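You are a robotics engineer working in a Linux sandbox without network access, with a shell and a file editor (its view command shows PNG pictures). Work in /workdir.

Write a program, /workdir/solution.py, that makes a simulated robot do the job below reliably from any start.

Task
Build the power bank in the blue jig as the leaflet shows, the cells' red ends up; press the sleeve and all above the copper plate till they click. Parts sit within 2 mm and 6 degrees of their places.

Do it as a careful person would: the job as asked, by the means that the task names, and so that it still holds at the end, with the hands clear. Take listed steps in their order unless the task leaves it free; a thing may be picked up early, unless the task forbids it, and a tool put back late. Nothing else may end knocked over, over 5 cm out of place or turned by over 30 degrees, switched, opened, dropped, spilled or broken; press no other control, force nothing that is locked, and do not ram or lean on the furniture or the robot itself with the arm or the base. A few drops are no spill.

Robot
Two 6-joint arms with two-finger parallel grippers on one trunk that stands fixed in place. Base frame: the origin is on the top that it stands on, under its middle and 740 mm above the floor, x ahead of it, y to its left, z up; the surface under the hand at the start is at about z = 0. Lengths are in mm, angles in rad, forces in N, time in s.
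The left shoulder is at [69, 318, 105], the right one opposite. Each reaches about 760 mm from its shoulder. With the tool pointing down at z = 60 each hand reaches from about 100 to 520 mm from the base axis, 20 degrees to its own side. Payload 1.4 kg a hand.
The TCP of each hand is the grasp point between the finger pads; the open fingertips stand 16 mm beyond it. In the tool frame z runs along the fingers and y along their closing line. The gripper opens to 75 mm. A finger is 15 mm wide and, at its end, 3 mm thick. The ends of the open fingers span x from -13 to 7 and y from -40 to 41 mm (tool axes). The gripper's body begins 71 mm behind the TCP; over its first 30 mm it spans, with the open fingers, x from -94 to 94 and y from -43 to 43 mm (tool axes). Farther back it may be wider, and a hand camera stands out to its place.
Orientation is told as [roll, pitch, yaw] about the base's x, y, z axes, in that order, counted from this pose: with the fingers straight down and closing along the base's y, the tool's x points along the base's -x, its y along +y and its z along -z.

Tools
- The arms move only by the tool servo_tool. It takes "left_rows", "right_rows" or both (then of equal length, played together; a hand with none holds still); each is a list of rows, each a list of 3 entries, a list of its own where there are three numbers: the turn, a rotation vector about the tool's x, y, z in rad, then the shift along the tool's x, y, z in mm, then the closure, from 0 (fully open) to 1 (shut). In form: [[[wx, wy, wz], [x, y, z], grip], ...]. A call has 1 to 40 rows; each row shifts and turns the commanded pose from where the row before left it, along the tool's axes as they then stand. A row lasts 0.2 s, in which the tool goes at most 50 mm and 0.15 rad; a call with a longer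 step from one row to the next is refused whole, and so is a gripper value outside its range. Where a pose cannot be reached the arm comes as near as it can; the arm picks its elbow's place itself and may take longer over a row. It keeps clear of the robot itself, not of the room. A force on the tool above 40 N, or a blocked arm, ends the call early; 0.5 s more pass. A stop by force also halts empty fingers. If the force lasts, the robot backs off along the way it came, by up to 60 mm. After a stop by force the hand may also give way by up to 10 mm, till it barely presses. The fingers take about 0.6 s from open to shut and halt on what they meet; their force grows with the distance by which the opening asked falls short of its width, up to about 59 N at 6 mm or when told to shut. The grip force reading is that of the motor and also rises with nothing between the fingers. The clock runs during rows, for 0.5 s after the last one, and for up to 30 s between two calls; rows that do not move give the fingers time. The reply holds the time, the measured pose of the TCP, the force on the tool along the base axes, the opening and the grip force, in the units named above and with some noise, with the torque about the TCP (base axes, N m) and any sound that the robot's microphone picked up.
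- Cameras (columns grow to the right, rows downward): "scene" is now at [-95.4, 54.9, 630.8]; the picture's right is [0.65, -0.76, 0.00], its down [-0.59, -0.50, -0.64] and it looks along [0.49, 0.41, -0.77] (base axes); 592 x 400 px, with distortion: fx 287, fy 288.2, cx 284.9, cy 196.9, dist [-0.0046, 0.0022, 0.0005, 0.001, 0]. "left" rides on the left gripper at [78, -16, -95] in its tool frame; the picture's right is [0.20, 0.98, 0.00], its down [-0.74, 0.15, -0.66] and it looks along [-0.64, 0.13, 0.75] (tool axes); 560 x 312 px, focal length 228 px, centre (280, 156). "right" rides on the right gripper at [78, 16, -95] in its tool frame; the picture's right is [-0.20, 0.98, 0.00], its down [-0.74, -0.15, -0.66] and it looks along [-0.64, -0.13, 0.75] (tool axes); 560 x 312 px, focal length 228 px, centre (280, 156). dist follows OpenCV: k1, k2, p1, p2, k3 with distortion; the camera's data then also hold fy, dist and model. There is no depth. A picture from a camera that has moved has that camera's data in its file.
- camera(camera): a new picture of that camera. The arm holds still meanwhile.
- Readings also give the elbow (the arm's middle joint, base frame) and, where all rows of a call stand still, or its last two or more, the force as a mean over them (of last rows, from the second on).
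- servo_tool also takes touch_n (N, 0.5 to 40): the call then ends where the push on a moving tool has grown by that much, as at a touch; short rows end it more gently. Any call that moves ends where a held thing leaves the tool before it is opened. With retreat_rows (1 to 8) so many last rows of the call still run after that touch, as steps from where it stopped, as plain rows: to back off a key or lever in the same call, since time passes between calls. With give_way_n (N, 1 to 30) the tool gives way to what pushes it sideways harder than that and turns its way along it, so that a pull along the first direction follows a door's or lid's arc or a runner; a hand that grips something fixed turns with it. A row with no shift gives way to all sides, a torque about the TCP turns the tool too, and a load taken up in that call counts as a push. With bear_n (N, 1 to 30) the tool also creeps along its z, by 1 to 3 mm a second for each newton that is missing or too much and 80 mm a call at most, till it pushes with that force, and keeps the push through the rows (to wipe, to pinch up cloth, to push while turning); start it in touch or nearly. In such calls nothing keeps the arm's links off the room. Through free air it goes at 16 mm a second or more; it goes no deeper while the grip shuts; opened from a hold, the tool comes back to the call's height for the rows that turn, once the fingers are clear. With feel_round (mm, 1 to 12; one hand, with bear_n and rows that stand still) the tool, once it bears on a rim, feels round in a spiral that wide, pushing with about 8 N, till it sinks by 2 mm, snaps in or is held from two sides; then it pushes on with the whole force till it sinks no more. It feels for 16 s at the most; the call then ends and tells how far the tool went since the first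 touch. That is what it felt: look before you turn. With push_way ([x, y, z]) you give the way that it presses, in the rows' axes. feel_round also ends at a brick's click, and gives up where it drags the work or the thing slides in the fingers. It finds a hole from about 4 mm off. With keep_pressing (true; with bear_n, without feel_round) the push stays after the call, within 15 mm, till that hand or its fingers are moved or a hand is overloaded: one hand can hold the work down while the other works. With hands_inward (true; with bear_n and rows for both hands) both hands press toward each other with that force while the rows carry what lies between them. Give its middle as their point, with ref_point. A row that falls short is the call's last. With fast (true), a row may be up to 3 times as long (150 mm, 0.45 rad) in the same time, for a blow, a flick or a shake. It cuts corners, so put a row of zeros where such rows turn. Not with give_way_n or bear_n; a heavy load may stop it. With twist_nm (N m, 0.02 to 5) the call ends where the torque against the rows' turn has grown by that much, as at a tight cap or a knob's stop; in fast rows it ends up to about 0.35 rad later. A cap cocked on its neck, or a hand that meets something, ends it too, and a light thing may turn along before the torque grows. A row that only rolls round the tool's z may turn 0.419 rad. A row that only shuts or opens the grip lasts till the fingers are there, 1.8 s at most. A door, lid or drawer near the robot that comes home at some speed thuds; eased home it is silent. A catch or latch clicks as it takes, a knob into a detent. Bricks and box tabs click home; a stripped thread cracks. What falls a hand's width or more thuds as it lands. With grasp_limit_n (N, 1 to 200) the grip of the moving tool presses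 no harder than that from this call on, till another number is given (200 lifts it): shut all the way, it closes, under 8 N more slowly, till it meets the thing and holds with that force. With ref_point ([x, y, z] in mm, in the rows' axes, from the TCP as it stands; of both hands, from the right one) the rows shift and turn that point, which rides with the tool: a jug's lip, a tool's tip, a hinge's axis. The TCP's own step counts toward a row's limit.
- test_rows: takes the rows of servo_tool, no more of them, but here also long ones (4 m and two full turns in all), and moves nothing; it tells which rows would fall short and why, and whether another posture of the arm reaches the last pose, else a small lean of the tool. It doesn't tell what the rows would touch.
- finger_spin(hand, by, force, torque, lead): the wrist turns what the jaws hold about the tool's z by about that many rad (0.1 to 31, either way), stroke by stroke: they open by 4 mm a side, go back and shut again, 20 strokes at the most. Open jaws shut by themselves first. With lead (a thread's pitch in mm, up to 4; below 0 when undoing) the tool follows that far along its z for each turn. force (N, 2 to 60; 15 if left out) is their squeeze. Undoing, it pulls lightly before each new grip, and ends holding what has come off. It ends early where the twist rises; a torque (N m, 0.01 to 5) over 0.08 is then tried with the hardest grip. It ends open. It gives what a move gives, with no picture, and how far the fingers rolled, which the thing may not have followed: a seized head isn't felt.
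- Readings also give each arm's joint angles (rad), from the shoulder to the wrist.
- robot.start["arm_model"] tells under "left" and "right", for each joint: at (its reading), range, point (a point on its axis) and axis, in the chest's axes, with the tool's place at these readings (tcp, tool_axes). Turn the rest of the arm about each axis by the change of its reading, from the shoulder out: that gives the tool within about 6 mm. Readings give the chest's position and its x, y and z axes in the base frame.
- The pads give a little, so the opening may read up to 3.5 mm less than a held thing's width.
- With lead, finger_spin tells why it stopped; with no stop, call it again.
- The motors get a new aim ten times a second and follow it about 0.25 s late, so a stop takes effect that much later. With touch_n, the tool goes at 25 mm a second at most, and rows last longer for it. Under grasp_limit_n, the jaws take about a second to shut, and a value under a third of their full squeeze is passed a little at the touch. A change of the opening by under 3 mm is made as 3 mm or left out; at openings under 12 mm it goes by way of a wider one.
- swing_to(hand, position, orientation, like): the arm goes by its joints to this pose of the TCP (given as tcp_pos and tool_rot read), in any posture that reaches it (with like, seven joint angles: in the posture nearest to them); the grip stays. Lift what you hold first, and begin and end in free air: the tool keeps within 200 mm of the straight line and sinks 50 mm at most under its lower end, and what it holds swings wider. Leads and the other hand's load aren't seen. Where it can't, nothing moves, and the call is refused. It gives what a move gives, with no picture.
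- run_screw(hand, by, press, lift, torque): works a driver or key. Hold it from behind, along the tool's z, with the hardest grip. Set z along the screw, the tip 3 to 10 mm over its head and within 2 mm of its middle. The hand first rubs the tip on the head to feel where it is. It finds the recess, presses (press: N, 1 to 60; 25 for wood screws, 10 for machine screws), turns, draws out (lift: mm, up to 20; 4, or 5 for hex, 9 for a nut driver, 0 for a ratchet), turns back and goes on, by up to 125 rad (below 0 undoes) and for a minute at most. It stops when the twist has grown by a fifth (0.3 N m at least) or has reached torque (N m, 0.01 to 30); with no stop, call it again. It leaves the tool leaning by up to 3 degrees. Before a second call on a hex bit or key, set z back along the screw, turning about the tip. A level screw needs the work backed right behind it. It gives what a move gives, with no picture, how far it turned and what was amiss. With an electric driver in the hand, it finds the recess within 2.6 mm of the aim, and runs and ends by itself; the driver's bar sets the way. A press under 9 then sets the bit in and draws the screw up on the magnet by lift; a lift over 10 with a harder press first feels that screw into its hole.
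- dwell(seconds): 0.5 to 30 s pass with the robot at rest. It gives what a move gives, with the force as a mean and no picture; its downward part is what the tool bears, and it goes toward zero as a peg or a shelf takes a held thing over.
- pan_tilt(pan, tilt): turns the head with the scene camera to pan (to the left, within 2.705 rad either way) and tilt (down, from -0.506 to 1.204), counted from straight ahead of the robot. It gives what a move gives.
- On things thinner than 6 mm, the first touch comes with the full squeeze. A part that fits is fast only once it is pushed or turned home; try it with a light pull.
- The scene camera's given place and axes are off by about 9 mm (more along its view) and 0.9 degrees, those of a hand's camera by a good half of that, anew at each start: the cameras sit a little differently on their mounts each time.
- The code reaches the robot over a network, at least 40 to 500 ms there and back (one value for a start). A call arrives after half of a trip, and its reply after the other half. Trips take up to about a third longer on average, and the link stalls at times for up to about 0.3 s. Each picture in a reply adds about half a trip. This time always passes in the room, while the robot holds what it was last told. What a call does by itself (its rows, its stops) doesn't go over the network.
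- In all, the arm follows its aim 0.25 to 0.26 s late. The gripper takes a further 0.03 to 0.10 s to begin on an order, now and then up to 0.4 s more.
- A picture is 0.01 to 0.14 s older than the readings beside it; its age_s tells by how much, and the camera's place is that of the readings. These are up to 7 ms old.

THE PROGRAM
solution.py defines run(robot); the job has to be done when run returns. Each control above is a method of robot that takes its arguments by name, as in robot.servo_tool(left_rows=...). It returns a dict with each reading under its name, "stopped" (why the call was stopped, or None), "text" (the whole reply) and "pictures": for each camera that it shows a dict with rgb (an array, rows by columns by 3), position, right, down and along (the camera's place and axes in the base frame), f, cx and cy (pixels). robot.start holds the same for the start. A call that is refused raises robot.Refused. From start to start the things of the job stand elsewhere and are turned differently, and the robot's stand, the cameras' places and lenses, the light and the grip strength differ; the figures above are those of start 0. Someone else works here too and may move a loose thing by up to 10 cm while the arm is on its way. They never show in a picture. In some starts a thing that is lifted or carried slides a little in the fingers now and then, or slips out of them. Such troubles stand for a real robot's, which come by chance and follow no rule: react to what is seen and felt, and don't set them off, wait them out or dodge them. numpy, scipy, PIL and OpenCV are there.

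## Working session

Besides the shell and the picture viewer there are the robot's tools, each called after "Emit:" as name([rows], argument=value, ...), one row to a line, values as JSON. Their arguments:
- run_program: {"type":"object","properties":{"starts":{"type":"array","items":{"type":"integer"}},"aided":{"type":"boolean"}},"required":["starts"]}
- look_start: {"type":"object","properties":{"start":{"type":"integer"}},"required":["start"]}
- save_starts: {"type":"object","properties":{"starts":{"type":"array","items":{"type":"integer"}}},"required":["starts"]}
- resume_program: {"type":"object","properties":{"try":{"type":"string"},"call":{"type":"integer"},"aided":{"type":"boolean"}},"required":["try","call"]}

Start 0 reads:
clock: 0.0
left_tcp_pos: [188.0, 630.0, 111.0]
left_tool_rot: [0.021, 0.002, 0.003]
left_force: [-0.2, -0.2, -0.5]
left_moment: [0.07, 0.0, -0.01]
left_opening: 75.1
left_gripper_force: 0.1
left_joint angles: [-1.086, 0.372, 0.0, 1.436, 1.314, 1.581, -1.082]
left_elbow: [113.9, 402.9, 350.8]
right_tcp_pos: [398.4, -296.5, 119.3]
right_tool_rot: [0.005, 0.032, -0.002]
right_force: [0.7, 0.4, -0.1]
right_moment: [0.0, 0.0, 0.0]
right_opening: 75.1
right_gripper_force: 0.0
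right_joint angles: [0.007, 0.464, 0.0, 1.279, 1.428, 1.566, 0.007]
right_elbow: [198.1, -299.0, 341.0]
chest position: [0.0, -0.1, 105.0]
chest axes: [[1.0, 0.0, 0.0], [0.0, 1.0, 0.0], [0.0, 0.0, 1.0]]
head pan, tilt: [0.705, 0.88]
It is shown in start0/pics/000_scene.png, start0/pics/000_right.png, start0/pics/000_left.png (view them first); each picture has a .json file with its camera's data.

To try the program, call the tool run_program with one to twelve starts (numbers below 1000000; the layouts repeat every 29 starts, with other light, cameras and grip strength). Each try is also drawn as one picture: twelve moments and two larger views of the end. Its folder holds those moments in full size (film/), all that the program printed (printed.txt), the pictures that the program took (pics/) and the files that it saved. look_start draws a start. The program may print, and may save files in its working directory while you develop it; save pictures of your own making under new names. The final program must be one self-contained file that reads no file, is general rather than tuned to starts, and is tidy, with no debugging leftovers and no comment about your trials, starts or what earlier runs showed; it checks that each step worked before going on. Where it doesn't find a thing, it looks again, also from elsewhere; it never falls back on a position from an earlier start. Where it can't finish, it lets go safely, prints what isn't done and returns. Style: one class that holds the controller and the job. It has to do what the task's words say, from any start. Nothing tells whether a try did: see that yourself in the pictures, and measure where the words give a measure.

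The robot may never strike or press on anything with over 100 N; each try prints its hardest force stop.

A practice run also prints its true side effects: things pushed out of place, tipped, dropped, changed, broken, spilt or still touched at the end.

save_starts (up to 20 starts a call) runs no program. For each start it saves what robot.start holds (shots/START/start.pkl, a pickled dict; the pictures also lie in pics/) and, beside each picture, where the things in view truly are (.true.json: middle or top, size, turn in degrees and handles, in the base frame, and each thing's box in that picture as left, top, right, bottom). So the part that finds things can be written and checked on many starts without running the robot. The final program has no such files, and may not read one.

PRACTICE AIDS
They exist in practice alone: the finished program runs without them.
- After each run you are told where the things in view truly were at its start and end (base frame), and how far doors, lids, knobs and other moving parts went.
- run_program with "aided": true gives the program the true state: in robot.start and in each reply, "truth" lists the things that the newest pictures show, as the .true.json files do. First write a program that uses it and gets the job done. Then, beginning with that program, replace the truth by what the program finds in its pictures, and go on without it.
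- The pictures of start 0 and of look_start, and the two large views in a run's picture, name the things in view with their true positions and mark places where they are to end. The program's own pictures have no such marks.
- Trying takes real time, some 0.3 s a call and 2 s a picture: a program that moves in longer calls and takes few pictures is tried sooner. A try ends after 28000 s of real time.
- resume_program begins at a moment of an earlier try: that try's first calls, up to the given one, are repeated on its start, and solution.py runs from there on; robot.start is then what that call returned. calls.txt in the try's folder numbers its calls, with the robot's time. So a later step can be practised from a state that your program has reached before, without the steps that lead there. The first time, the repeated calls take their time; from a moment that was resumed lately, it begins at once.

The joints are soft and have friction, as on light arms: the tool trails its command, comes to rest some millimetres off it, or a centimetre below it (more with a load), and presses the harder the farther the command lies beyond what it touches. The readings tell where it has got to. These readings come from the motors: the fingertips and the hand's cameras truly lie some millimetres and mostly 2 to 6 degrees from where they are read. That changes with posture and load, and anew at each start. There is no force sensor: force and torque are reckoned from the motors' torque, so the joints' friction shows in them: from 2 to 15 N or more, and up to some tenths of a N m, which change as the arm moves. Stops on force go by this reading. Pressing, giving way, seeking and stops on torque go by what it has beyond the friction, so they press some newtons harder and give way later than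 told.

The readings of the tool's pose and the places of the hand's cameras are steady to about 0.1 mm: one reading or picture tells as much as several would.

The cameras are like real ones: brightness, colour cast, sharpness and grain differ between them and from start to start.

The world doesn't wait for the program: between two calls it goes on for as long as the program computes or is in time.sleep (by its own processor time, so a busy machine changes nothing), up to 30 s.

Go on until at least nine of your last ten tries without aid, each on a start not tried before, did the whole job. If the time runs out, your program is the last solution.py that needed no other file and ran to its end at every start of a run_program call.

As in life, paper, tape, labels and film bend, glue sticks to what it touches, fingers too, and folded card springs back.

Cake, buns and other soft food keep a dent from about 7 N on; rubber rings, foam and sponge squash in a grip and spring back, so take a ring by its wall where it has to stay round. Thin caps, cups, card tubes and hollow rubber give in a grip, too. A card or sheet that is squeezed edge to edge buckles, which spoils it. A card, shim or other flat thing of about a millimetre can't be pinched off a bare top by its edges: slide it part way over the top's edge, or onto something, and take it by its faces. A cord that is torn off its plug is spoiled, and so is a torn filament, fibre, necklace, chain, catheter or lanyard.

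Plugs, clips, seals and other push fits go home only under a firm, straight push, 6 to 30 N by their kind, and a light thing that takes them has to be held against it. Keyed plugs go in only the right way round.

```bash
cd /workdir; ls -laR . | head -50; for f in start0/pics/*.json; do echo $f; cat $f; echo; done; nproc; free -g; python3 -V
```

```text
.:
total 16
drwxr-xr-x  4 agent agent 4096 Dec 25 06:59 .
drwxr-xr-x 22 root  root  4096 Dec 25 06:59 ..
drwxr-xr-x  2 agent agent 4096 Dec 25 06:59 pics
drwxr-xr-x  3 agent agent 4096 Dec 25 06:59 start0

./pics:
total 8
drwxr-xr-x 2 agent agent 4096 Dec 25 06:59 .
drwxr-xr-x 4 agent agent 4096 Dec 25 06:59 ..

./start0:
total 12
drwxr-xr-x 3 agent agent 4096 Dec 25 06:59 .
drwxr-xr-x 4 agent agent 4096 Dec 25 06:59 ..
drwxr-xr-x 2 agent agent 4096 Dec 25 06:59 pics

./start0/pics:
total 908
drwxr-xr-x 2 agent agent   4096 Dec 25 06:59 .
drwxr-xr-x 3 agent agent   4096 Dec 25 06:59 ..
-rw-r--r-- 1 agent agent    192 Jan  1  1970 000_left.json
-rw-r--r-- 1 agent agent 252818 Jan  1  1970 000_left.png
-rw-r--r-- 1 agent agent    198 Jan  1  1970 000_right.json
-rw-r--r-- 1 agent agent 245494 Jan  1  1970 000_right.png
-rw-r--r-- 1 agent agent    270 Jan  1  1970 000_scene.json
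-rw-r--r-- 1 agent agent 406782 Jan  1  1970 000_scene.png
start0/pics/000_left.json
{"position": [109.9, 611.0, 206.1], "right": [-0.2058, 0.9784, 0.02], "down": [0.7388, 0.142, 0.6588], "along": [0.6417, 0.1503, -0.7521], "f": 228.3, "cx": 280.0, "cy": 156.0, "age_s": 0.042}
start0/pics/000_right.json
{"position": [325.1, -280.9, 216.0], "right": [0.2036, 0.9791, -0.0012], "down": [0.7581, -0.1569, 0.6329], "along": [0.6194, -0.1298, -0.7742], "f": 228.3, "cx": 280.0, "cy": 156.0, "age_s": 0.048}
start0/pics/000_scene.json
{"position": [-95.4, 54.9, 630.8], "right": [0.6477, -0.7619, 0.0], "down": [-0.587, -0.4991, -0.6375], "along": [0.4857, 0.4129, -0.7705], "f": 287.0, "cx": 284.9, "cy": 196.9, "fy": 288.2, "dist": [-0.0046, 0.0022, 0.0005, 0.001, 0], "model": "radial", "age_s": 0.032}
2
               total        used        free      shared  buff/cache   available
Mem:               3           0           3           0           0           3
Swap:              0           0           0
Python 3.13.15
```

View /workdir/start0/pics/000_scene.png

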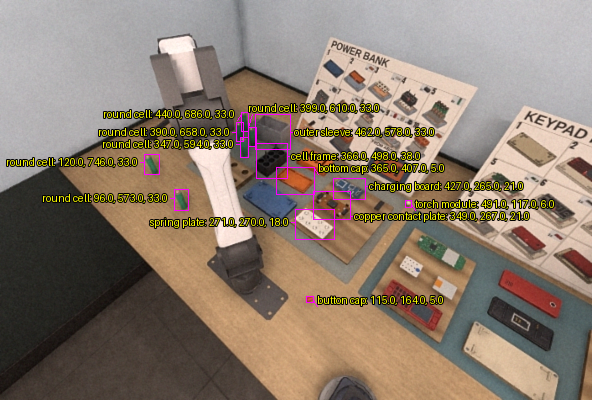

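View /workdir/start0/pics/000_right.png

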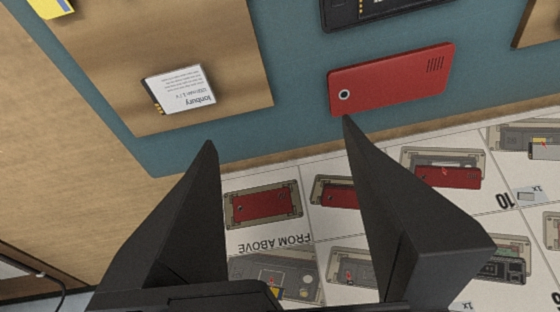

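View /workdir/start0/pics/000_left.png

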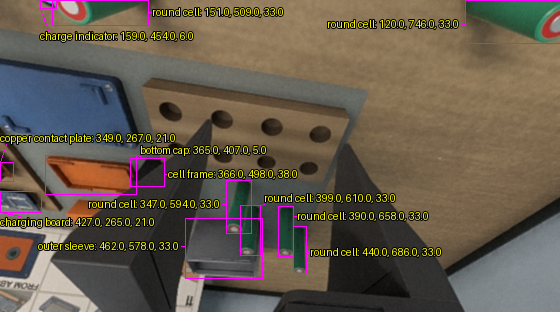

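Emit:
save_starts(starts=[0,1,2,3,4,5,6,7,8,9,10,11,12,13,14,15,16,17,18,19])

```text
shots/0: start.pkl, pics/000_scene.true.json, pics/000_right.true.json, pics/000_left.true.json
shots/1: start.pkl, pics/000_scene.true.json, pics/000_right.true.json, pics/000_left.true.json
shots/2: start.pkl, pics/000_scene.true.json, pics/000_right.true.json, pics/000_left.true.json
shots/3: start.pkl, pics/000_scene.true.json, pics/000_right.true.json, pics/000_left.true.json
shots/4: start.pkl, pics/000_scene.true.json, pics/000_right.true.json, pics/000_left.true.json
shots/5: start.pkl, pics/000_scene.true.json, pics/000_right.true.json, pics/000_left.true.json
shots/6: start.pkl, pics/000_scene.true.json, pics/000_right.true.json, pics/000_left.true.json
shots/7: start.pkl, pics/000_scene.true.json, pics/000_right.true.json, pics/000_left.true.json
shots/8: start.pkl, pics/000_scene.true.json, pics/000_right.true.json, pics/000_left.true.json
shots/9: start.pkl, pics/000_scene.true.json, pics/000_right.true.json, pics/000_left.true.json
shots/10: start.pkl, pics/000_scene.true.json, pics/000_right.true.json, pics/000_left.true.json
shots/11: start.pkl, pics/000_scene.true.json, pics/000_right.true.json, pics/000_left.true.json
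shots/12: start.pkl, pics/000_scene.true.json, pics/000_right.true.json, pics/000_left.true.json
shots/13: start.pkl, pics/000_scene.true.json, pics/000_right.true.json, pics/000_left.true.json
shots/14: start.pkl, pics/000_scene.true.json, pics/000_right.true.json, pics/000_left.true.json
shots/15: start.pkl, pics/000_scene.true.json, pics/000_right.true.json, pics/000_left.true.json
shots/16: start.pkl, pics/000_scene.true.json, pics/000_right.true.json, pics/000_left.true.json
shots/17: start.pkl, pics/000_scene.true.json, pics/000_right.true.json, pics/000_left.true.json
shots/18: start.pkl, pics/000_scene.true.json, pics/000_right.true.json, pics/000_left.true.json
shots/19: start.pkl, pics/000_scene.true.json, pics/000_right.true.json, pics/000_left.true.json
```

Emit:
look_start(start=1)

```text
clock: 0.0
left_tcp_pos: [398.1, 296.4, 112.3]
left_tool_rot: [-0.005, 0.016, 0.0]
left_force: [-0.5, -0.4, -0.9]
left_moment: [0.01, -0.01, 0.0]
left_opening: 75.1
left_gripper_force: 0.1
left_joint angles: [0.007, 0.445, 0.0, 1.33, 1.381, 1.564, 0.007]
left_elbow: [193.9, 298.9, 343.1]
right_tcp_pos: [398.6, -296.3, 118.8]
right_tool_rot: [0.005, 0.03, 0.0]
right_force: [-1.0, -0.3, -1.6]
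right_moment: [-0.01, 0.02, 0.01]
right_opening: 75.1
right_gripper_force: 0.0
right_joint angles: [0.007, 0.463, 0.0, 1.283, 1.426, 1.566, 0.007]
right_elbow: [198.0, -298.9, 340.9]
chest position: [0.0, 0.0, 105.1]
chest axes: [[1.0, 0.0, 0.0], [0.0, 1.0, 0.0], [0.0, 0.0, 1.0]]
head pan, tilt: [0.26, 1.087]
pictures: runs/002_start1/pics/000_scene.png, runs/002_start1/pics/000_right.png, runs/002_start1/pics/000_left.png
```

```bash
cd /workdir; ls -R shots/0 runs; cat shots/0/pics/000_scene.true.json; echo; python3 -c "
import pickle
s=pickle.load(open('shots/0/start.pkl','rb'))
for k,v in s.items():
    if k=='pictures':
        for c,p in v.items(): print(c,{a:(b if a!='rgb' else b.shape) for a,b in p.items()})
    else: print(k,':',v)
"
```

```text
runs:
002_start1

runs/002_start1:
pics

runs/002_start1/pics:
000_left.json
000_left.png
000_right.json
000_right.png
000_scene.json
000_scene.png

shots/0:
pics
start.pkl

shots/0/pics:
000_left.json
000_left.png
000_left.true.json
000_right.json
000_right.png
000_right.true.json
000_scene.json
000_scene.png
000_scene.true.json
{"time_s": 0.0, "things": [{"name": "bottom cap", "centre": [365.0, 407.0, 5.0], "size": [100.0, 56.0, 10.0], "yaw": -87.0, "tilt": 0, "foot_top_z": [0.0, 11.0], "box": [276, 167, 314, 194]}, {"name": "spring plate", "centre": [271.0, 270.0, 18.0], "size": [89.0, 45.0, 5.0], "yaw": -92.0, "tilt": 0, "foot_top_z": [16.0, 21.0], "box": [295, 209, 334, 239]}, {"name": "cell frame", "centre": [366.0, 498.0, 38.0], "size": [89.0, 45.0, 75.0], "yaw": 179.0, "tilt": 0, "foot_top_z": [0.0, 75.0], "box": [256, 143, 287, 178]}, {"name": "round cell", "centre": [440.0, 686.0, 33.0], "size": [18.0, 18.0, 65.0], "yaw": 8.0, "tilt": 0, "foot_top_z": [0.0, 65.0], "box": [241, 112, 248, 131]}, {"name": "round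 cell", "centre": [390.0, 658.0, 33.0], "size": [18.0, 18.0, 65.0], "yaw": -31.0, "tilt": 0, "foot_top_z": [0.0, 65.0], "box": [236, 122, 243, 141]}, {"name": "round cell", "centre": [96.0, 573.0, 33.0], "size": [18.0, 18.0, 65.0], "yaw": 85.0, "tilt": 0, "foot_top_z": [0.0, 65.0], "box": [174, 189, 188, 210]}, {"name": "round cell", "centre": [151.0, 509.0, 33.0], "size": [18.0, 18.0, 65.0], "yaw": -12.0, "tilt": 0, "foot_top_z": [0.0, 65.0]}, {"name": "round cell", "centre": [399.0, 610.0, 33.0], "size": [18.0, 18.0, 65.0], "yaw": -20.0, "tilt": 0, "foot_top_z": [0.0, 65.0], "box": [248, 127, 256, 146]}, {"name": "round cell", "centre": [347.0, 594.0, 33.0], "size": [18.0, 18.0, 65.0], "yaw": 9.0, "tilt": 0, "foot_top_z": [0.0, 65.0], "box": [240, 137, 248, 157]}, {"name": "round cell", "centre": [120.0, 746.0, 33.0], "size": [18.0, 18.0, 65.0], "yaw": 31.0, "tilt": 0, "foot_top_z": [0.0, 65.0], "box": [144, 154, 159, 174]}, {"name": "copper contact plate", "centre": [349.0, 267.0, 21.0], "size": [89.0, 45.0, 10.0], "yaw": -92.0, "tilt": 0, "foot_top_z": [16.0, 27.0], "box": [313, 191, 350, 219]}, {"name": "outer sleeve", "centre": [462.0, 578.0, 33.0], "size": [100.0, 56.0, 65.0], "yaw": -82.0, "tilt": 0, "foot_top_z": [0.0, 65.0], "box": [255, 114, 290, 149]}, {"name": "charging board", "centre": [427.0, 265.0, 21.0], "size": [80.0, 40.0, 10.0], "yaw": -92.0, "tilt": 0, "foot_top_z": [16.0, 26.0], "box": [333, 178, 365, 199]}, {"name": "charge indicator", "centre": [159.0, 454.0, 6.0], "size": [20.0, 20.0, 12.0], "yaw": 107.0, "tilt": 0, "foot_top_z": [0.0, 12.0]}, {"name": "torch module", "centre": [491.0, 117.0, 6.0], "size": [13.0, 13.0, 12.0], "yaw": -108.0, "tilt": 0, "foot_top_z": [0.0, 12.0], "box": [405, 200, 411, 207]}, {"name": "button cap", "centre": [115.0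, 164.0, 5.0], "size": [10.0, 10.0, 14.0], "yaw": -119.0, "tilt": 90, "foot_top_z": [0.0, 10.0], "box": [306, 296, 313, 302]}]}
stopped : None
text : clock: 0.0
left_tcp_pos: [188.0, 630.0, 111.0]
left_tool_rot: [0.021, 0.002, 0.003]
left_force: [-0.2, -0.2, -0.5]
left_moment: [0.07, 0.0, -0.01]
left_opening: 75.1
left_gripper_force: 0.1
left_joint angles: [-1.086, 0.372, 0.0, 1.436, 1.314, 1.581, -1.082]
left_elbow: [113.9, 402.9, 350.8]
right_tcp_pos: [398.4, -296.5, 119.3]
right_tool_rot: [0.005, 0.032, -0.002]
right_force: [0.7, 0.4, -0.1]
right_moment: [0.0, 0.0, 0.0]
right_opening: 75.1
right_gripper_force: 0.0
right_joint angles: [0.007, 0.464, 0.0, 1.279, 1.428, 1.566, 0.007]
right_elbow: [198.1, -299.0, 341.0]
chest position: [0.0, -0.1, 105.0]
chest axes: [[1.0, 0.0, 0.0], [0.0, 1.0, 0.0], [0.0, 0.0, 1.0]]
head pan, tilt: [0.705, 0.88]
clock : 0.0
left_tcp_pos : [188.0, 630.0, 111.0]
left_tool_rot : [0.021, 0.002, 0.003]
left_force : [-0.2, -0.2, -0.5]
left_moment : [0.07, 0.0, -0.01]
left_opening : 75.1
left_gripper_force : 0.1
left_joint angles : [-1.086, 0.372, 0.0, 1.436, 1.314, 1.581, -1.082]
left_elbow : [113.9, 402.9, 350.8]
right_tcp_pos : [398.4, -296.5, 119.3]
right_tool_rot : [0.005, 0.032, -0.002]
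right_force : [0.7, 0.4, -0.1]
right_moment : [0.0, 0.0, 0.0]
right_opening : 75.1
right_gripper_force : 0.0
right_joint angles : [0.007, 0.464, 0.0, 1.279, 1.428, 1.566, 0.007]
right_elbow : [198.1, -299.0, 341.0]
chest position : [0.0, -0.1, 105.0]
chest axes : [[1.0, 0.0, 0.0], [0.0, 1.0, 0.0], [0.0, 0.0, 1.0]]
head pan, tilt : [0.705, 0.88]
scene {'position': array([-95.4,  54.9, 630.8]), 'right': array([ 0.6477, -0.7619,  0.    ]), 'down': array([-0.587 , -0.4991, -0.6375]), 'along': array([ 0.4857,  0.4129, -0.7705]), 'f': 287.0, 'cx': 284.9, 'cy': 196.9, 'fy': 288.2, 'dist': array([-0.0046,  0.0022,  0.0005,  0.001 ,  0.    ]), 'model': 'radial', 'age_s': 0.032, 'rgb': (400, 592, 3)}
right {'position': array([ 325.1, -280.9,  216. ]), 'right': array([ 0.2036,  0.9791, -0.0012]), 'down': array([ 0.7581, -0.1569,  0.6329]), 'along': array([ 0.6194, -0.1298, -0.7742]), 'f': 228.3, 'cx': 280.0, 'cy': 156.0, 'age_s': 0.048, 'rgb': (312, 560, 3)}
left {'position': array([109.9, 611. , 206.1]), 'right': array([-0.2058,  0.9784,  0.02  ]), 'down': array([0.7388, 0.142 , 0.6588]), 'along': array([ 0.6417,  0.1503, -0.7521]), 'f': 228.3, 'cx': 280.0, 'cy': 156.0, 'age_s': 0.042, 'rgb': (312, 560, 3)}
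arm_model : {'left': {'at': [-1.08559, 0.37245, 0.0, 1.4371, 1.31493, 1.58162, -1.08298], 'range': [[-2.58309, 3.01942], [-1.53589, 2.05949], [0.0, 0.0], [0.03491, 3.05433], [-1.53589, 1.53589], [0.03491, 3.10669], [-2.05949, 2.05949]], 'point': [[60.0, 300.0, -40.9], [69.4, 317.7, 0.0], [69.4, 317.7, 0.0], [114.2, 402.6, 245.9], [231.8, 625.8, 246.3], [250.8, 661.8, 173.0], [232.3, 627.6, 137.0]], 'axis': [[0.0, 0.0, -1.0], [-0.8845, 0.4664, 0.0], [0.0, 0.0, 0.0], [-0.8845, 0.4664, 0.0], [-0.8845, 0.4664, 0.0], [0.4664, 0.8844, 0.0171], [0.0015, -0.0201, 0.9998]], 'slides': [False, False, False, False, False, False, False], 'tcp': [188.1, 630.1, 6.1], 'tool_axes': [[-1.0, -0.0027, 0.0015], [-0.0027, 0.9998, 0.0201], [-0.0015, 0.0201, -0.9998]]}, 'right': {'at': [0.00646, 0.46391, 0.0, 1.2802, 1.42838, 1.56556, 0.0075], 'range': [[-2.58309, 3.01942], [-1.53589, 2.05949], [0.0, 0.0], [0.03491, 3.05433], [-1.53589, 1.53589], [0.03491, 3.10669], [-2.05949, 2.05949]], 'point': [[60.0, -300.0, -40.9], [80.0, -299.8, 0.0], [80.0, -299.8, 0.0], [198.1, -299.1, 236.1], [449.8, -297.5, 253.0], [487.0, -297.3, 177.8], [446.4, -297.3, 143.7]], 'axis': [[0.0, 0.0, 1.0], [-0.0064, 1.0, 0.0], [0.0, 0.0, 0.0], [-0.0064, 1.0, 0.0], [-0.0064, 1.0, 0.0], [-0.9995, -0.0064, 0.0308], [-0.0308, 0.005, -0.9995]], 'slides': [False, False, False, False, False, False, False], 'tcp': [398.4, -296.6, 14.2], 'tool_axes': [[-0.9995, 0.0011, 0.0308], [0.0012, 1.0, 0.0049], [-0.0308, 0.005, -0.9995]]}}
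```

View /workdir/runs/002_start1/pics/000_scene.png

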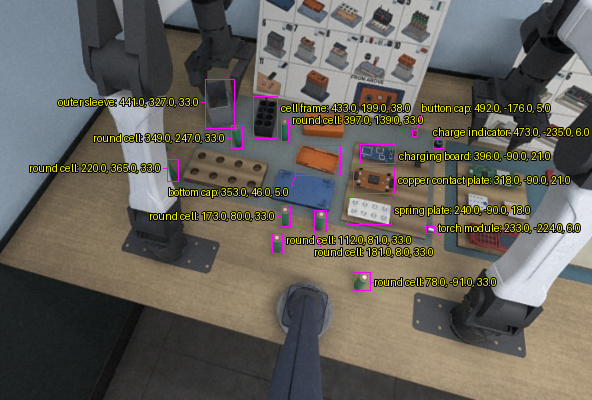

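Emit:
save_starts(starts=[20,21,22,23,24,25,26,27,28])

```text
shots/20: start.pkl, pics/000_scene.true.json, pics/000_right.true.json, pics/000_left.true.json
shots/21: start.pkl, pics/000_scene.true.json, pics/000_right.true.json, pics/000_left.true.json
shots/22: start.pkl, pics/000_scene.true.json, pics/000_right.true.json, pics/000_left.true.json
shots/23: start.pkl, pics/000_scene.true.json, pics/000_right.true.json, pics/000_left.true.json
shots/24: start.pkl, pics/000_scene.true.json, pics/000_right.true.json, pics/000_left.true.json
shots/25: start.pkl, pics/000_scene.true.json, pics/000_right.true.json, pics/000_left.true.json
shots/26: start.pkl, pics/000_scene.true.json, pics/000_right.true.json, pics/000_left.true.json
shots/27: start.pkl, pics/000_scene.true.json, pics/000_right.true.json, pics/000_left.true.json
shots/28: start.pkl, pics/000_scene.true.json, pics/000_right.true.json, pics/000_left.true.json
```

```bash
cd /workdir; mkdir -p tools view; cat > tools/truths.py <<'E'
import json,sys,pickle,glob
for s in range(29):
    T={}
    things=[]
    for c in ['scene','left','right']:
        try: d=json.load(open(f'shots/{s}/pics/000_{c}.true.json'))
        except: continue
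        for t in d['things']:
            k=(t['name'],tuple(t['centre']))
            if k not in T: T[k]=t
    st=pickle.load(open(f'shots/{s}/start.pkl','rb'))
    print('START',s,st['left_tcp_pos'],st['right_tcp_pos'],st['head pan, tilt'], st['pictures']['scene']['position'])
    for k,t in sorted(T.items()):
        print('   ',t['name'],t['centre'],t['size'],t['yaw'],t['tilt'])
E
python3 tools/truths.py | head -130
```

```text
START 0 [188.0, 630.0, 111.0] [398.4, -296.5, 119.3] [0.705, 0.88] [-95.4  54.9 630.8]
    bottom cap [365.0, 407.0, 5.0] [100.0, 56.0, 10.0] -87.0 0
    button cap [115.0, 164.0, 5.0] [10.0, 10.0, 14.0] -119.0 90
    cell frame [366.0, 498.0, 38.0] [89.0, 45.0, 75.0] 179.0 0
    charge indicator [159.0, 454.0, 6.0] [20.0, 20.0, 12.0] 107.0 0
    charging board [427.0, 265.0, 21.0] [80.0, 40.0, 10.0] -92.0 0
    copper contact plate [349.0, 267.0, 21.0] [89.0, 45.0, 10.0] -92.0 0
    outer sleeve [462.0, 578.0, 33.0] [100.0, 56.0, 65.0] -82.0 0
    round cell [96.0, 573.0, 33.0] [18.0, 18.0, 65.0] 85.0 0
    round cell [120.0, 746.0, 33.0] [18.0, 18.0, 65.0] 31.0 0
    round cell [151.0, 509.0, 33.0] [18.0, 18.0, 65.0] -12.0 0
    round cell [347.0, 594.0, 33.0] [18.0, 18.0, 65.0] 9.0 0
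    round cell [390.0, 658.0, 33.0] [18.0, 18.0, 65.0] -31.0 0
    round cell [399.0, 610.0, 33.0] [18.0, 18.0, 65.0] -20.0 0
    round cell [440.0, 686.0, 33.0] [18.0, 18.0, 65.0] 8.0 0
    spring plate [271.0, 270.0, 18.0] [89.0, 45.0, 5.0] -92.0 0
    torch module [491.0, 117.0, 6.0] [13.0, 13.0, 12.0] -108.0 0
START 1 [398.1, 296.4, 112.3] [398.6, -296.3, 118.8] [0.26, 1.087] [-92.4  18.  614.7]
    bottom cap [353.0, 46.0, 5.0] [100.0, 56.0, 10.0] -96.0 0
    button cap [492.0, -176.0, 5.0] [10.0, 10.0, 14.0] -102.0 90
    cell frame [433.0, 199.0, 38.0] [89.0, 45.0, 75.0] 6.0 0
    charge indicator [473.0, -235.0, 6.0] [20.0, 20.0, 12.0] -2.0 0
    charging board [396.0, -90.0, 21.0] [80.0, 40.0, 10.0] -90.0 0
    copper contact plate [318.0, -90.0, 21.0] [89.0, 45.0, 10.0] -90.0 0
    outer sleeve [441.0, 327.0, 33.0] [100.0, 56.0, 65.0] -154.0 0
    round cell [78.0, -91.0, 33.0] [18.0, 18.0, 65.0] 164.0 0
    round cell [112.0, 81.0, 33.0] [18.0, 18.0, 65.0] 59.0 0
    round cell [173.0, 80.0, 33.0] [18.0, 18.0, 65.0] 153.0 0
    round cell [181.0, 8.0, 33.0] [18.0, 18.0, 65.0] 110.0 0
    round cell [220.0, 365.0, 33.0] [18.0, 18.0, 65.0] -22.0 0
    round cell [349.0, 247.0, 33.0] [18.0, 18.0, 65.0] 151.0 0
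    round cell [397.0, 139.0, 33.0] [18.0, 18.0, 65.0] 124.0 0
    spring plate [240.0, -90.0, 18.0] [89.0, 45.0, 5.0] -90.0 0
    torch module [233.0, -224.0, 6.0] [13.0, 13.0, 12.0] -1.0 90
START 2 [398.6, 296.5, 123.9] [396.9, -296.0, 126.4] [0.045, 0.899] [-76.5   3.8 629.2]
    bottom cap [337.0, 18.0, 5.0] [100.0, 56.0, 10.0] -94.0 0
    button cap [465.0, -150.0, 5.0] [10.0, 10.0, 14.0] -135.0 90
    cell frame [357.0, 307.0, 38.0] [89.0, 45.0, 75.0] 88.0 0
    charge indicator [171.0, -191.0, 6.0] [20.0, 20.0, 12.0] 48.0 0
    charging board [397.0, -167.0, 21.0] [80.0, 40.0, 10.0] -84.0 0
    copper contact plate [319.0, -175.0, 21.0] [89.0, 45.0, 10.0] -84.0 0
    outer sleeve [460.0, 175.0, 33.0] [100.0, 56.0, 65.0] -90.0 0
    round cell [98.0, 138.0, 33.0] [18.0, 18.0, 65.0] 143.0 0
    round cell [139.0, -66.0, 33.0] [18.0, 18.0, 65.0] -118.0 0
    round cell [167.0, 326.0, 33.0] [18.0, 18.0, 65.0] -171.0 0
    round cell [190.0, -36.0, 33.0] [18.0, 18.0, 65.0] 170.0 0
    round cell [347.0, 193.0, 33.0] [18.0, 18.0, 65.0] 12.0 0
    round cell [349.0, 147.0, 33.0] [18.0, 18.0, 65.0] -80.0 0
    round cell [390.0, 166.0, 33.0] [18.0, 18.0, 65.0] -14.0 0
    round cell [427.0, 268.0, 33.0] [18.0, 18.0, 65.0] -83.0 0
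    spring plate [242.0, -183.0, 18.0] [89.0, 45.0, 5.0] -84.0 0
START 3 [397.1, 296.5, 111.5] [399.0, -296.5, 118.2] [-0.007, 1.131] [-9.360e+01 -4.000e-01  6.117e+02]
    bottom cap [304.0, -60.0, 5.0] [100.0, 56.0, 10.0] -90.0 0
    cell frame [-9.0, 150.0, 38.0] [89.0, 45.0, 75.0] 40.0 0
    charge indicator [75.0, -132.0, 6.0] [20.0, 20.0, 12.0] -60.0 0
    charging board [347.0, -185.0, 21.0] [80.0, 40.0, 10.0] -88.0 0
    copper contact plate [269.0, -187.0, 21.0] [89.0, 45.0, 10.0] -88.0 0
    outer sleeve [338.0, 142.0, 33.0] [100.0, 56.0, 65.0] 134.0 0
    round cell [97.0, -4.0, 33.0] [18.0, 18.0, 65.0] -177.0 0
    round cell [106.0, 68.0, 33.0] [18.0, 18.0, 65.0] -163.0 0
    round cell [126.0, 154.0, 33.0] [18.0, 18.0, 65.0] 96.0 0
    round cell [144.0, -51.0, 33.0] [18.0, 18.0, 65.0] -164.0 0
    round cell [314.0, 45.0, 33.0] [18.0, 18.0, 65.0] -66.0 0
    round cell [325.0, 253.0, 33.0] [18.0, 18.0, 65.0] -21.0 0
    round cell [349.0, 326.0, 33.0] [18.0, 18.0, 65.0] 39.0 0
    round cell [376.0, 43.0, 33.0] [18.0, 18.0, 65.0] -68.0 0
    spring plate [191.0, -189.0, 18.0] [89.0, 45.0, 5.0] -88.0 0
    torch module [298.0, -346.0, 6.0] [13.0, 13.0, 12.0] 93.0 0
START 4 [398.8, 296.6, 113.6] [396.4, -296.4, 120.9] [0.452, 1.019] [-92.4  32.9 619.6]
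    bottom cap [366.0, 184.0, 5.0] [100.0, 56.0, 10.0] -91.0 0
    button cap [151.0, -36.0, 5.0] [10.0, 10.0, 14.0] 178.0 90
    cell frame [423.0, 524.0, 38.0] [89.0, 45.0, 75.0] -81.0 0
    charge indicator [316.0, 275.0, 6.0] [20.0, 20.0, 12.0] 163.0 0
    charging board [440.0, 25.0, 21.0] [80.0, 40.0, 10.0] -90.0 0
    copper contact plate [362.0, 25.0, 21.0] [89.0, 45.0, 10.0] -90.0 0
    outer sleeve [450.0, 390.0, 33.0] [100.0, 56.0, 65.0] 66.0 0
    round cell [4.0, 146.0, 9.0] [18.0, 18.0, 65.0] 132.0 90
    round cell [111.0, 147.0, 33.0] [18.0, 18.0, 65.0] -24.0 0
    round cell [131.0, 446.0, 33.0] [18.0, 18.0, 65.0] -75.0 0
    round cell [183.0, 296.0, 33.0] [18.0, 18.0, 65.0] -56.0 0
    round cell [208.0, 187.0, 33.0] [18.0, 18.0, 65.0] 108.0 0
    round cell [287.0, 575.0, 33.0] [18.0, 18.0, 65.0] 54.0 0
    round cell [490.0, 296.0, 33.0] [18.0, 18.0, 65.0] 80.0 0
    spring plate [284.0, 25.0, 18.0] [89.0, 45.0, 5.0] -90.0 0
    torch module [494.0, 145.0, 6.0] [13.0, 13.0, 12.0] 167.0 0
START 5 [398.8, 296.2, 112.9] [398.1, -296.6, 119.8] [-0.002, 1.059] [-8.790e+01 -1.000e-01  6.166e+02]
    bottom cap [347.0, 61.0, 5.0] [100.0, 56.0, 10.0] -96.0 0
    cell frame [146.0, -45.0, 38.0] [89.0, 45.0, 75.0] 63.0 0
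    charge indicator [75.0, -178.0, 6.0] [20.0, 20.0, 12.0] 19.0 0
    charging board [407.0, -185.0, 21.0] [80.0, 40.0, 10.0] -94.0 0
    copper contact plate [329.0, -180.0, 21.0] [89.0, 45.0, 10.0] -94.0 0
    outer sleeve [427.0, 186.0, 33.0] [100.0, 56.0, 65.0] -33.0 0
    round cell [62.0, 105.0, 33.0] [18.0, 18.0, 65.0] 31.0 0
    round cell [135.0, 159.0, 33.0] [18.0, 18.0, 65.0] 42.0 0
    round cell [175.0, 241.0, 33.0] [18.0, 18.0, 65.0] 179.0 0
    round cell [197.0, 86.0, 33.0] [18.0, 18.0, 65.0] 152.0 0
    round cell [261.0, 88.0, 33.0] [18.0, 18.0, 65.0] -86.0 0
    round cell [335.0, 292.0, 33.0] [18.0, 18.0, 65.0] 147.0 0
    round cell [337.0, 227.0, 33.0] [18.0, 18.0, 65.0] -104.0 0
    round cell [405.0, 265.0, 33.0] [18.0, 18.0, 65.0] -35.0 0
    spring plate [252.0, -175.0, 18.0] [89.0, 45.0, 5.0] -94.0 0
    torch module [525.0, -196.0, 6.0] [13.0, 13.0, 12.0] 123.0 0
START 6 [158.7, 540.7, 123.8] [395.2, -296.7, 123.7] [0.564, 0.96] [-92.9  42.5 624.1]
    bottom cap [353.0, 195.0, 5.0] [100.0, 56.0, 10.0] -77.0 0
    cell frame [279.0, 565.0, 38.0] [89.0, 45.0, 75.0] -8.0 0
    charge indicator [347.0, 198.0, 9.0] [20.0, 20.0, 12.0] 19.0 0
    charging board [340.0, 14.0, 21.0] [80.0, 40.0, 10.0] -89.0 0
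    copper contact plate [262.0, 13.0, 21.0] [89.0, 45.0, 10.0] -89.0 0
    outer sleeve [415.0, 335.0, 33.0] [100.0, 56.0, 65.0] -160.0 0
    round cell [101.0, 506.0, 33.0] [18.0, 18.0, 65.0] -72.0 0
    round cell [141.0, 181.0, 33.0] [18.0, 18.0, 65.0] -84.0 0
    round cell [167.0, 416.0, 33.0] [18.0, 18.0, 65.0] 107.0 0
    round cell [198.0, 182.0, 33.0] [18.0, 18.0, 65.0] -170.0 0
    round cell [331.0, 415.0, 33.0] [18.0, 18.0, 65.0] -159.0 0
    round cell [339.0, 492.0, 33.0] [18.0, 18.0, 65.0] -64.0 0
    round cell [381.0, 463.0, 33.0] [18.0, 18.0, 65.0] -54.0 0
    round cell [429.0, 444.0, 33.0] [18.0, 18.0, 65.0] 137.0 0
    spring plate [184.0, 11.0, 18.0] [89.0, 45.0, 5.0] -89.0 0
    torch module [145.0, 321.0, 6.0] [13.0, 13.0, 12.0] -62.0 0
START 7 [398.9, 296.6, 107.8] [400.7, -296.9, 116.7] [-0.079, 1.094] [-90.9  -5.4 614.1]
    bottom cap [310.0, -100.0, 5.0] [100.0, 56.0, 10.0] -75.0 0
    cell frame [392.0, 207.0, 38.0] [89.0, 45.0, 75.0] -24.0 0
    charge indicator [128.0, -98.0, 6.0] [20.0, 20.0, 12.0] 33.0 0
    charging board [346.0, -240.0, 21.0] [80.0, 40.0, 10.0] -90.0 0
    copper contact plate [268.0, -240.0, 21.0] [89.0, 45.0, 10.0] -90.0 0
    outer sleeve [410.0, 75.0, 33.0] [100.0, 56.0, 65.0] -90.0 0
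    round cell [48.0, 158.0, 33.0] [18.0, 18.0, 65.0] -50.0 0
    round cell [82.0, -150.0, 33.0] [18.0, 18.0, 65.0] -158.0 0
    round cell [109.0, 175.0, 33.0] [18.0, 18.0, 65.0] 174.0 0
    round cell [118.0, 64.0, 33.0] [18.0, 18.0, 65.0] 69.0 0Traceback (most recent call last):
  File "/workdir/tools/truths.py", line 14, in <module>
    print('   ',t['name'],t['centre'],t['size'],t['yaw'],t['tilt'])
    ~~~~~^^^^^^^^^^^^^^^^^^^^^^^^^^^^^^^^^^^^^^^^^^^^^^^^^^^^^^^^^^
BrokenPipeError: [Errno 32] Broken pipe
```

```bash
cd /workdir; cat > tools/truths.py <<'E'
import json,sys,pickle,glob
for s in range(7,29):
    T={}
    things=[]
    for c in ['scene','left','right']:
        try: d=json.load(open(f'shots/{s}/pics/000_{c}.true.json'))
        except: continue
        for t in d['things']:
            k=(t['name'],tuple(t['centre']))
            if k not in T: T[k]=t
    st=pickle.load(open(f'shots/{s}/start.pkl','rb'))
    print('S',s,[int(v) for v in st['left_tcp_pos']],[int(v) for v in st['right_tcp_pos']],st['head pan, tilt'])
    o=''
    for k,t in sorted(T.items()):
        n=t['name']; n={'round cell':'c','bottom cap':'BC','button cap':'btn','cell frame':'FR','charge indicator':'ind','charging board':'brd','copper contact plate':'cu','outer sleeve':'SL','spring plate':'sp','torch module':'tor'}.get(n,n)
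        o+=' %s(%d,%d%s'%(n,t['centre'][0],t['centre'][1],'' if n=='c' else ',%d;%d'%(t['centre'][2],t['yaw']))+(' T%d'%t['tilt'] if t['tilt'] else '')+')'
    print(o)
E
python3 tools/truths.py; python3 -c "
from PIL import Image
for k in range(0,29,6):
    M=Image.new('RGB',(592*3,400*2))
    for i in range(k,min(k+6,29)):
        M.paste(Image.open(f'shots/{i}/pics/000_scene.png'),((i-k)%3*592,(i-k)//3*400))
    M.save(f'view/m{k}.png')
"
```

```text
S 7 [398, 296, 107] [400, -296, 116] [-0.079, 1.094]
 BC(310,-100,5;-75) FR(392,207,38;-24) ind(128,-98,6;33) brd(346,-240,21;-90) cu(268,-240,21;-90) SL(410,75,33;-90) c(48,158) c(82,-150) c(109,175) c(118,64) c(125,17) c(247,243) c(299,1) c(309,129) sp(190,-240,18;-90) tor(72,-49,6;98)
S 8 [396, 296, 112] [398, -296, 119] [0.187, 0.942]
 BC(352,-11,5;-106) FR(66,94,38;172) ind(92,-49,6;-144) brd(449,-185,21;-101) cu(372,-171,21;-101) SL(465,219,33;-86) c(187,195) c(191,-34) c(228,344) c(268,92) c(337,98) c(343,362) c(379,90) c(401,276) sp(296,-156,18;-101) tor(206,-87,6;103)
S 9 [398, 296, 116] [398, -296, 123] [-0.145, 1.094]
 BC(378,-57,5;-105) FR(39,154,38;0) ind(120,-92,6;36) brd(404,-199,21;-78) cu(328,-215,21;-78) SL(442,117,33;-64) c(47,86) c(103,38) c(149,91) c(163,32) c(209,-97) c(329,211) c(359,90) c(391,219) sp(251,-231,18;-78) tor(488,-171,6;71)
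S 10 [395, 296, 112] [399, -297, 118] [-0.141, 0.981]
 BC(381,-116,5;-90) btn(190,-164,5;29 T90) FR(359,97,38;-96) ind(408,-323,6;-108) brd(330,-270,21;-97) cu(253,-261,21;-97) SL(440,89,33;-93) c(97,80) c(156,-64) c(161,90) c(286,252) c(308,-51) c(348,218) c(383,2) c(465,-11) sp(175,-251,18;-97)
S 11 [397, 296, 112] [398, -296, 119] [0.007, 1.002]
 BC(281,6,5;-91) FR(308,293,38;-89) ind(141,-121,6;106) brd(386,-180,21;-92) cu(308,-176,21;-92) SL(405,154,33;-86) c(66,61) c(95,8) c(115,-40) c(124,70) c(209,365) c(298,150) c(318,94) c(472,250) sp(231,-173,18;-92) tor(229,-82,6;10 T90)
S 12 [398, 296, 107] [399, -295, 116] [0.173, 1.026]
 BC(370,-8,5;-85) FR(370,147,38;-94) ind(373,22,9;-148) brd(423,-138,21;-84) cu(345,-147,21;-84) SL(459,140,33;-103) c(84,60) c(127,107) c(135,251) c(152,-76) c(152,-36) c(296,336) c(348,233) c(475,315) sp(268,-155,18;-84) tor(134,-228,6;84)
S 13 [396, 296, 121] [395, -297, 122] [0.03, 1.063]
 BC(379,-17,5;-95) FR(404,127,38;-77) ind(479,-179,6;152) brd(394,-193,21;-86) cu(317,-199,21;-86) SL(106,-19,33;-71) c(124,-130) c(183,-70) c(207,322) c(310,12) c(337,253) c(368,291) c(385,225) c(455,266) sp(239,-205,18;-86) tor(351,-293,14;-1)
S 14 [398, 295, 111] [399, -296, 118] [0.667, 1.063]
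 BC(343,215,5;-82) FR(368,420,38;-89) ind(168,-9,6;-37) brd(396,60,21;-90) cu(318,60,21;-90) SL(441,368,33;-90) c(20,434) c(59,95) c(154,217) c(171,465) c(349,346) c(356,524) c(459,45) c(464,498) sp(240,60,18;-90) tor(187,157,6;-16)
S 15 [398, 296, 116] [396, -296, 123] [0.232, 1.035]
 BC(365,60,5;-90) btn(158,-112,5;74 T90) FR(367,182,38;169) ind(326,67,6;85) brd(415,-121,21;-91) cu(337,-119,21;-91) SL(470,200,33;-99) c(71,-7) c(131,59) c(178,12) c(248,-17) c(310,398) c(356,381) c(412,390) sp(259,-117,18;-91) tor(200,-56,6;-165)
S 16 [398, 296, 115] [398, -296, 119] [0.229, 1.058]
 BC(359,86,5;-93) FR(352,330,38;-90) ind(181,-46,6;34) brd(396,-140,21;-90) cu(318,-140,21;-90) SL(441,190,33;-86) c(114,51) c(168,139) c(174,254) c(188,-2) c(203,84) c(249,361) c(380,172) c(471,302) sp(240,-140,18;-90) tor(423,-45,6;-93)
S 17 [398, 296, 112] [398, -296, 119] [0.127, 1.077]
 BC(372,4,5;-83) FR(361,152,38;-88) ind(372,-255,14;-104) brd(468,-136,21;-89) cu(390,-138,21;-89) SL(447,155,33;-79) c(76,137) c(132,180) c(177,289) c(205,128) c(358,275) c(443,-49) c(443,8) c(485,10) sp(312,-140,18;-89) tor(124,-187,6;156)
S 18 [399, 296, 110] [398, -296, 118] [-0.037, 0.951]
 BC(336,-91,5;-89) FR(419,53,38;18) ind(233,-280,11;78 T34) brd(442,-280,21;-111) cu(369,-252,21;-111) SL(404,175,33;90) c(114,-102) c(131,22) c(164,158) c(167,-100) c(171,-13) c(343,119) c(473,127) c(488,185) sp(296,-224,18;-111) tor(139,-152,6;113)
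S 19 [398, 296, 105] [416, -295, 131] [0.496, 1.033]
 BC(357,129,5;113) FR(452,223,38;-81) ind(347,36,6;114) brd(425,-40,21;-90) cu(347,-41,21;-90) SL(438,430,33;115) c(67,454 T90) c(76,91) c(122,12) c(194,32) c(205,124) c(210,464) c(380,282) c(468,302) sp(269,-41,18;-90) tor(396,-178,6;1 T90)
S 20 [398, 296, 112] [398, -296, 120] [0.269, 1.091]
 BC(357,140,5;12) btn(159,62,5;42 T90) FR(67,116,38;173) ind(472,-73,6;11) brd(284,-33,21;-94) cu(206,-27,21;-94) SL(452,325,33;-89) c(161,160) c(209,62) c(340,425) c(344,329) c(361,214) c(364,52) c(456,229) sp(129,-22,18;-94) tor(387,-120,6;-18)
S 21 [394, 296, 116] [397, -296, 119] [0.272, 1.126]
 BC(349,82,5;174) FR(7,98,38;-24) ind(136,-150,6;-109) brd(388,-97,21;-89) cu(310,-98,21;-89) SL(413,385,33;127) c(85,160) c(96,-58) c(128,161) c(258,0) c(259,80) c(281,319) c(363,220) c(365,168) sp(233,-99,18;-89) tor(418,20,6;-56)
S 22 [398, 296, 119] [396, -296, 121] [0.197, 0.864]
 BC(354,120,5;-94) btn(493,19,5;97 T90) FR(371,261,38;-84) ind(328,-142,14;-8) brd(382,-52,21;-97) cu(305,-43,21;-97) SL(455,329,33;-98) c(119,108) c(121,-2) c(170,201) c(188,142) c(317,239) c(345,434) c(365,360) sp(227,-34,18;-97) tor(469,-28,6;-90)
S 23 [397, 296, 124] [397, -296, 126] [-0.155, 1.04]
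 BC(476,-207,5;-91) FR(415,242,38;42) ind(469,-284,6;177) brd(397,-239,21;-91) cu(319,-238,21;-91) SL(434,111,33;83) c(86,101) c(132,37) c(136,-30) c(147,139) c(169,-67 T90) c(260,-8) c(347,-139) c(432,17) sp(241,-237,18;-91) tor(119,-193,6;-154)
S 24 [400, 295, 108] [398, -296, 118] [0.066, 0.946]
 BC(343,81,5;-90) FR(400,342,38;-11) ind(51,-112,6;-98) brd(446,-112,21;-98) cu(369,-101,21;-98) SL(319,432,33;166) c(89,109) c(165,239 T90) c(169,149) c(332,250) c(401,147) c(437,263) c(468,191) c(525,235) sp(292,-90,18;-98) tor(275,-159,14;160)
S 25 [398, 296, 111] [398, -297, 118] [-0.262, 1.061]
 BC(299,-164,5;-80) FR(373,117,38;93) brd(336,-309,21;-84) cu(259,-317,21;-84) SL(310,211,33;0) port cover(345,-404,20;-84) c(22,87) c(107,60) c(116,-183) c(142,210) c(150,-118) c(242,-57) c(425,-26) c(441,-322) sp(181,-325,18;-84) top cap(408,-121,13;-106)
S 26 [398, 296, 112] [398, -296, 119] [-0.089, 1.065]
 BC(345,-125,5;96) btn(166,-166,5;72 T90) FR(370,126,38;-13) ind(357,-45,6;90) brd(386,-286,21;-90) cu(308,-287,21;-90) SL(460,75,33;-90) c(104,-152) c(123,-83) c(125,200) c(164,64) c(210,-134) c(210,-79) c(367,208) c(404,255) sp(230,-288,18;-90)
S 27 [397, 296, 114] [396, -297, 121] [0.396, 1.115]
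 BC(482,277,5;-3) FR(362,188,38;-59) ind(120,-21,6;-48) brd(387,-131,21;-91) cu(309,-130,21;-91) SL(453,138,33;-84) c(143,234) c(148,48) c(184,193) c(208,20) c(209,-18) c(311,37) c(315,322) c(361,344) sp(231,-129,18;-91) tor(469,-181,6;-52)
S 28 [397, 296, 109] [400, -296, 116] [0.024, 1.162]
 BC(349,34,5;-92) FR(356,175,38;-84) ind(435,-298,6;-146) brd(361,-127,21;-89) cu(283,-128,21;-89) SL(453,161,33;-100) c(95,38) c(141,220) c(183,20) c(271,335) c(363,339) c(366,255) c(429,-124) c(433,254) sp(205,-130,18;-89) tor(190,-35,6;-52)
```

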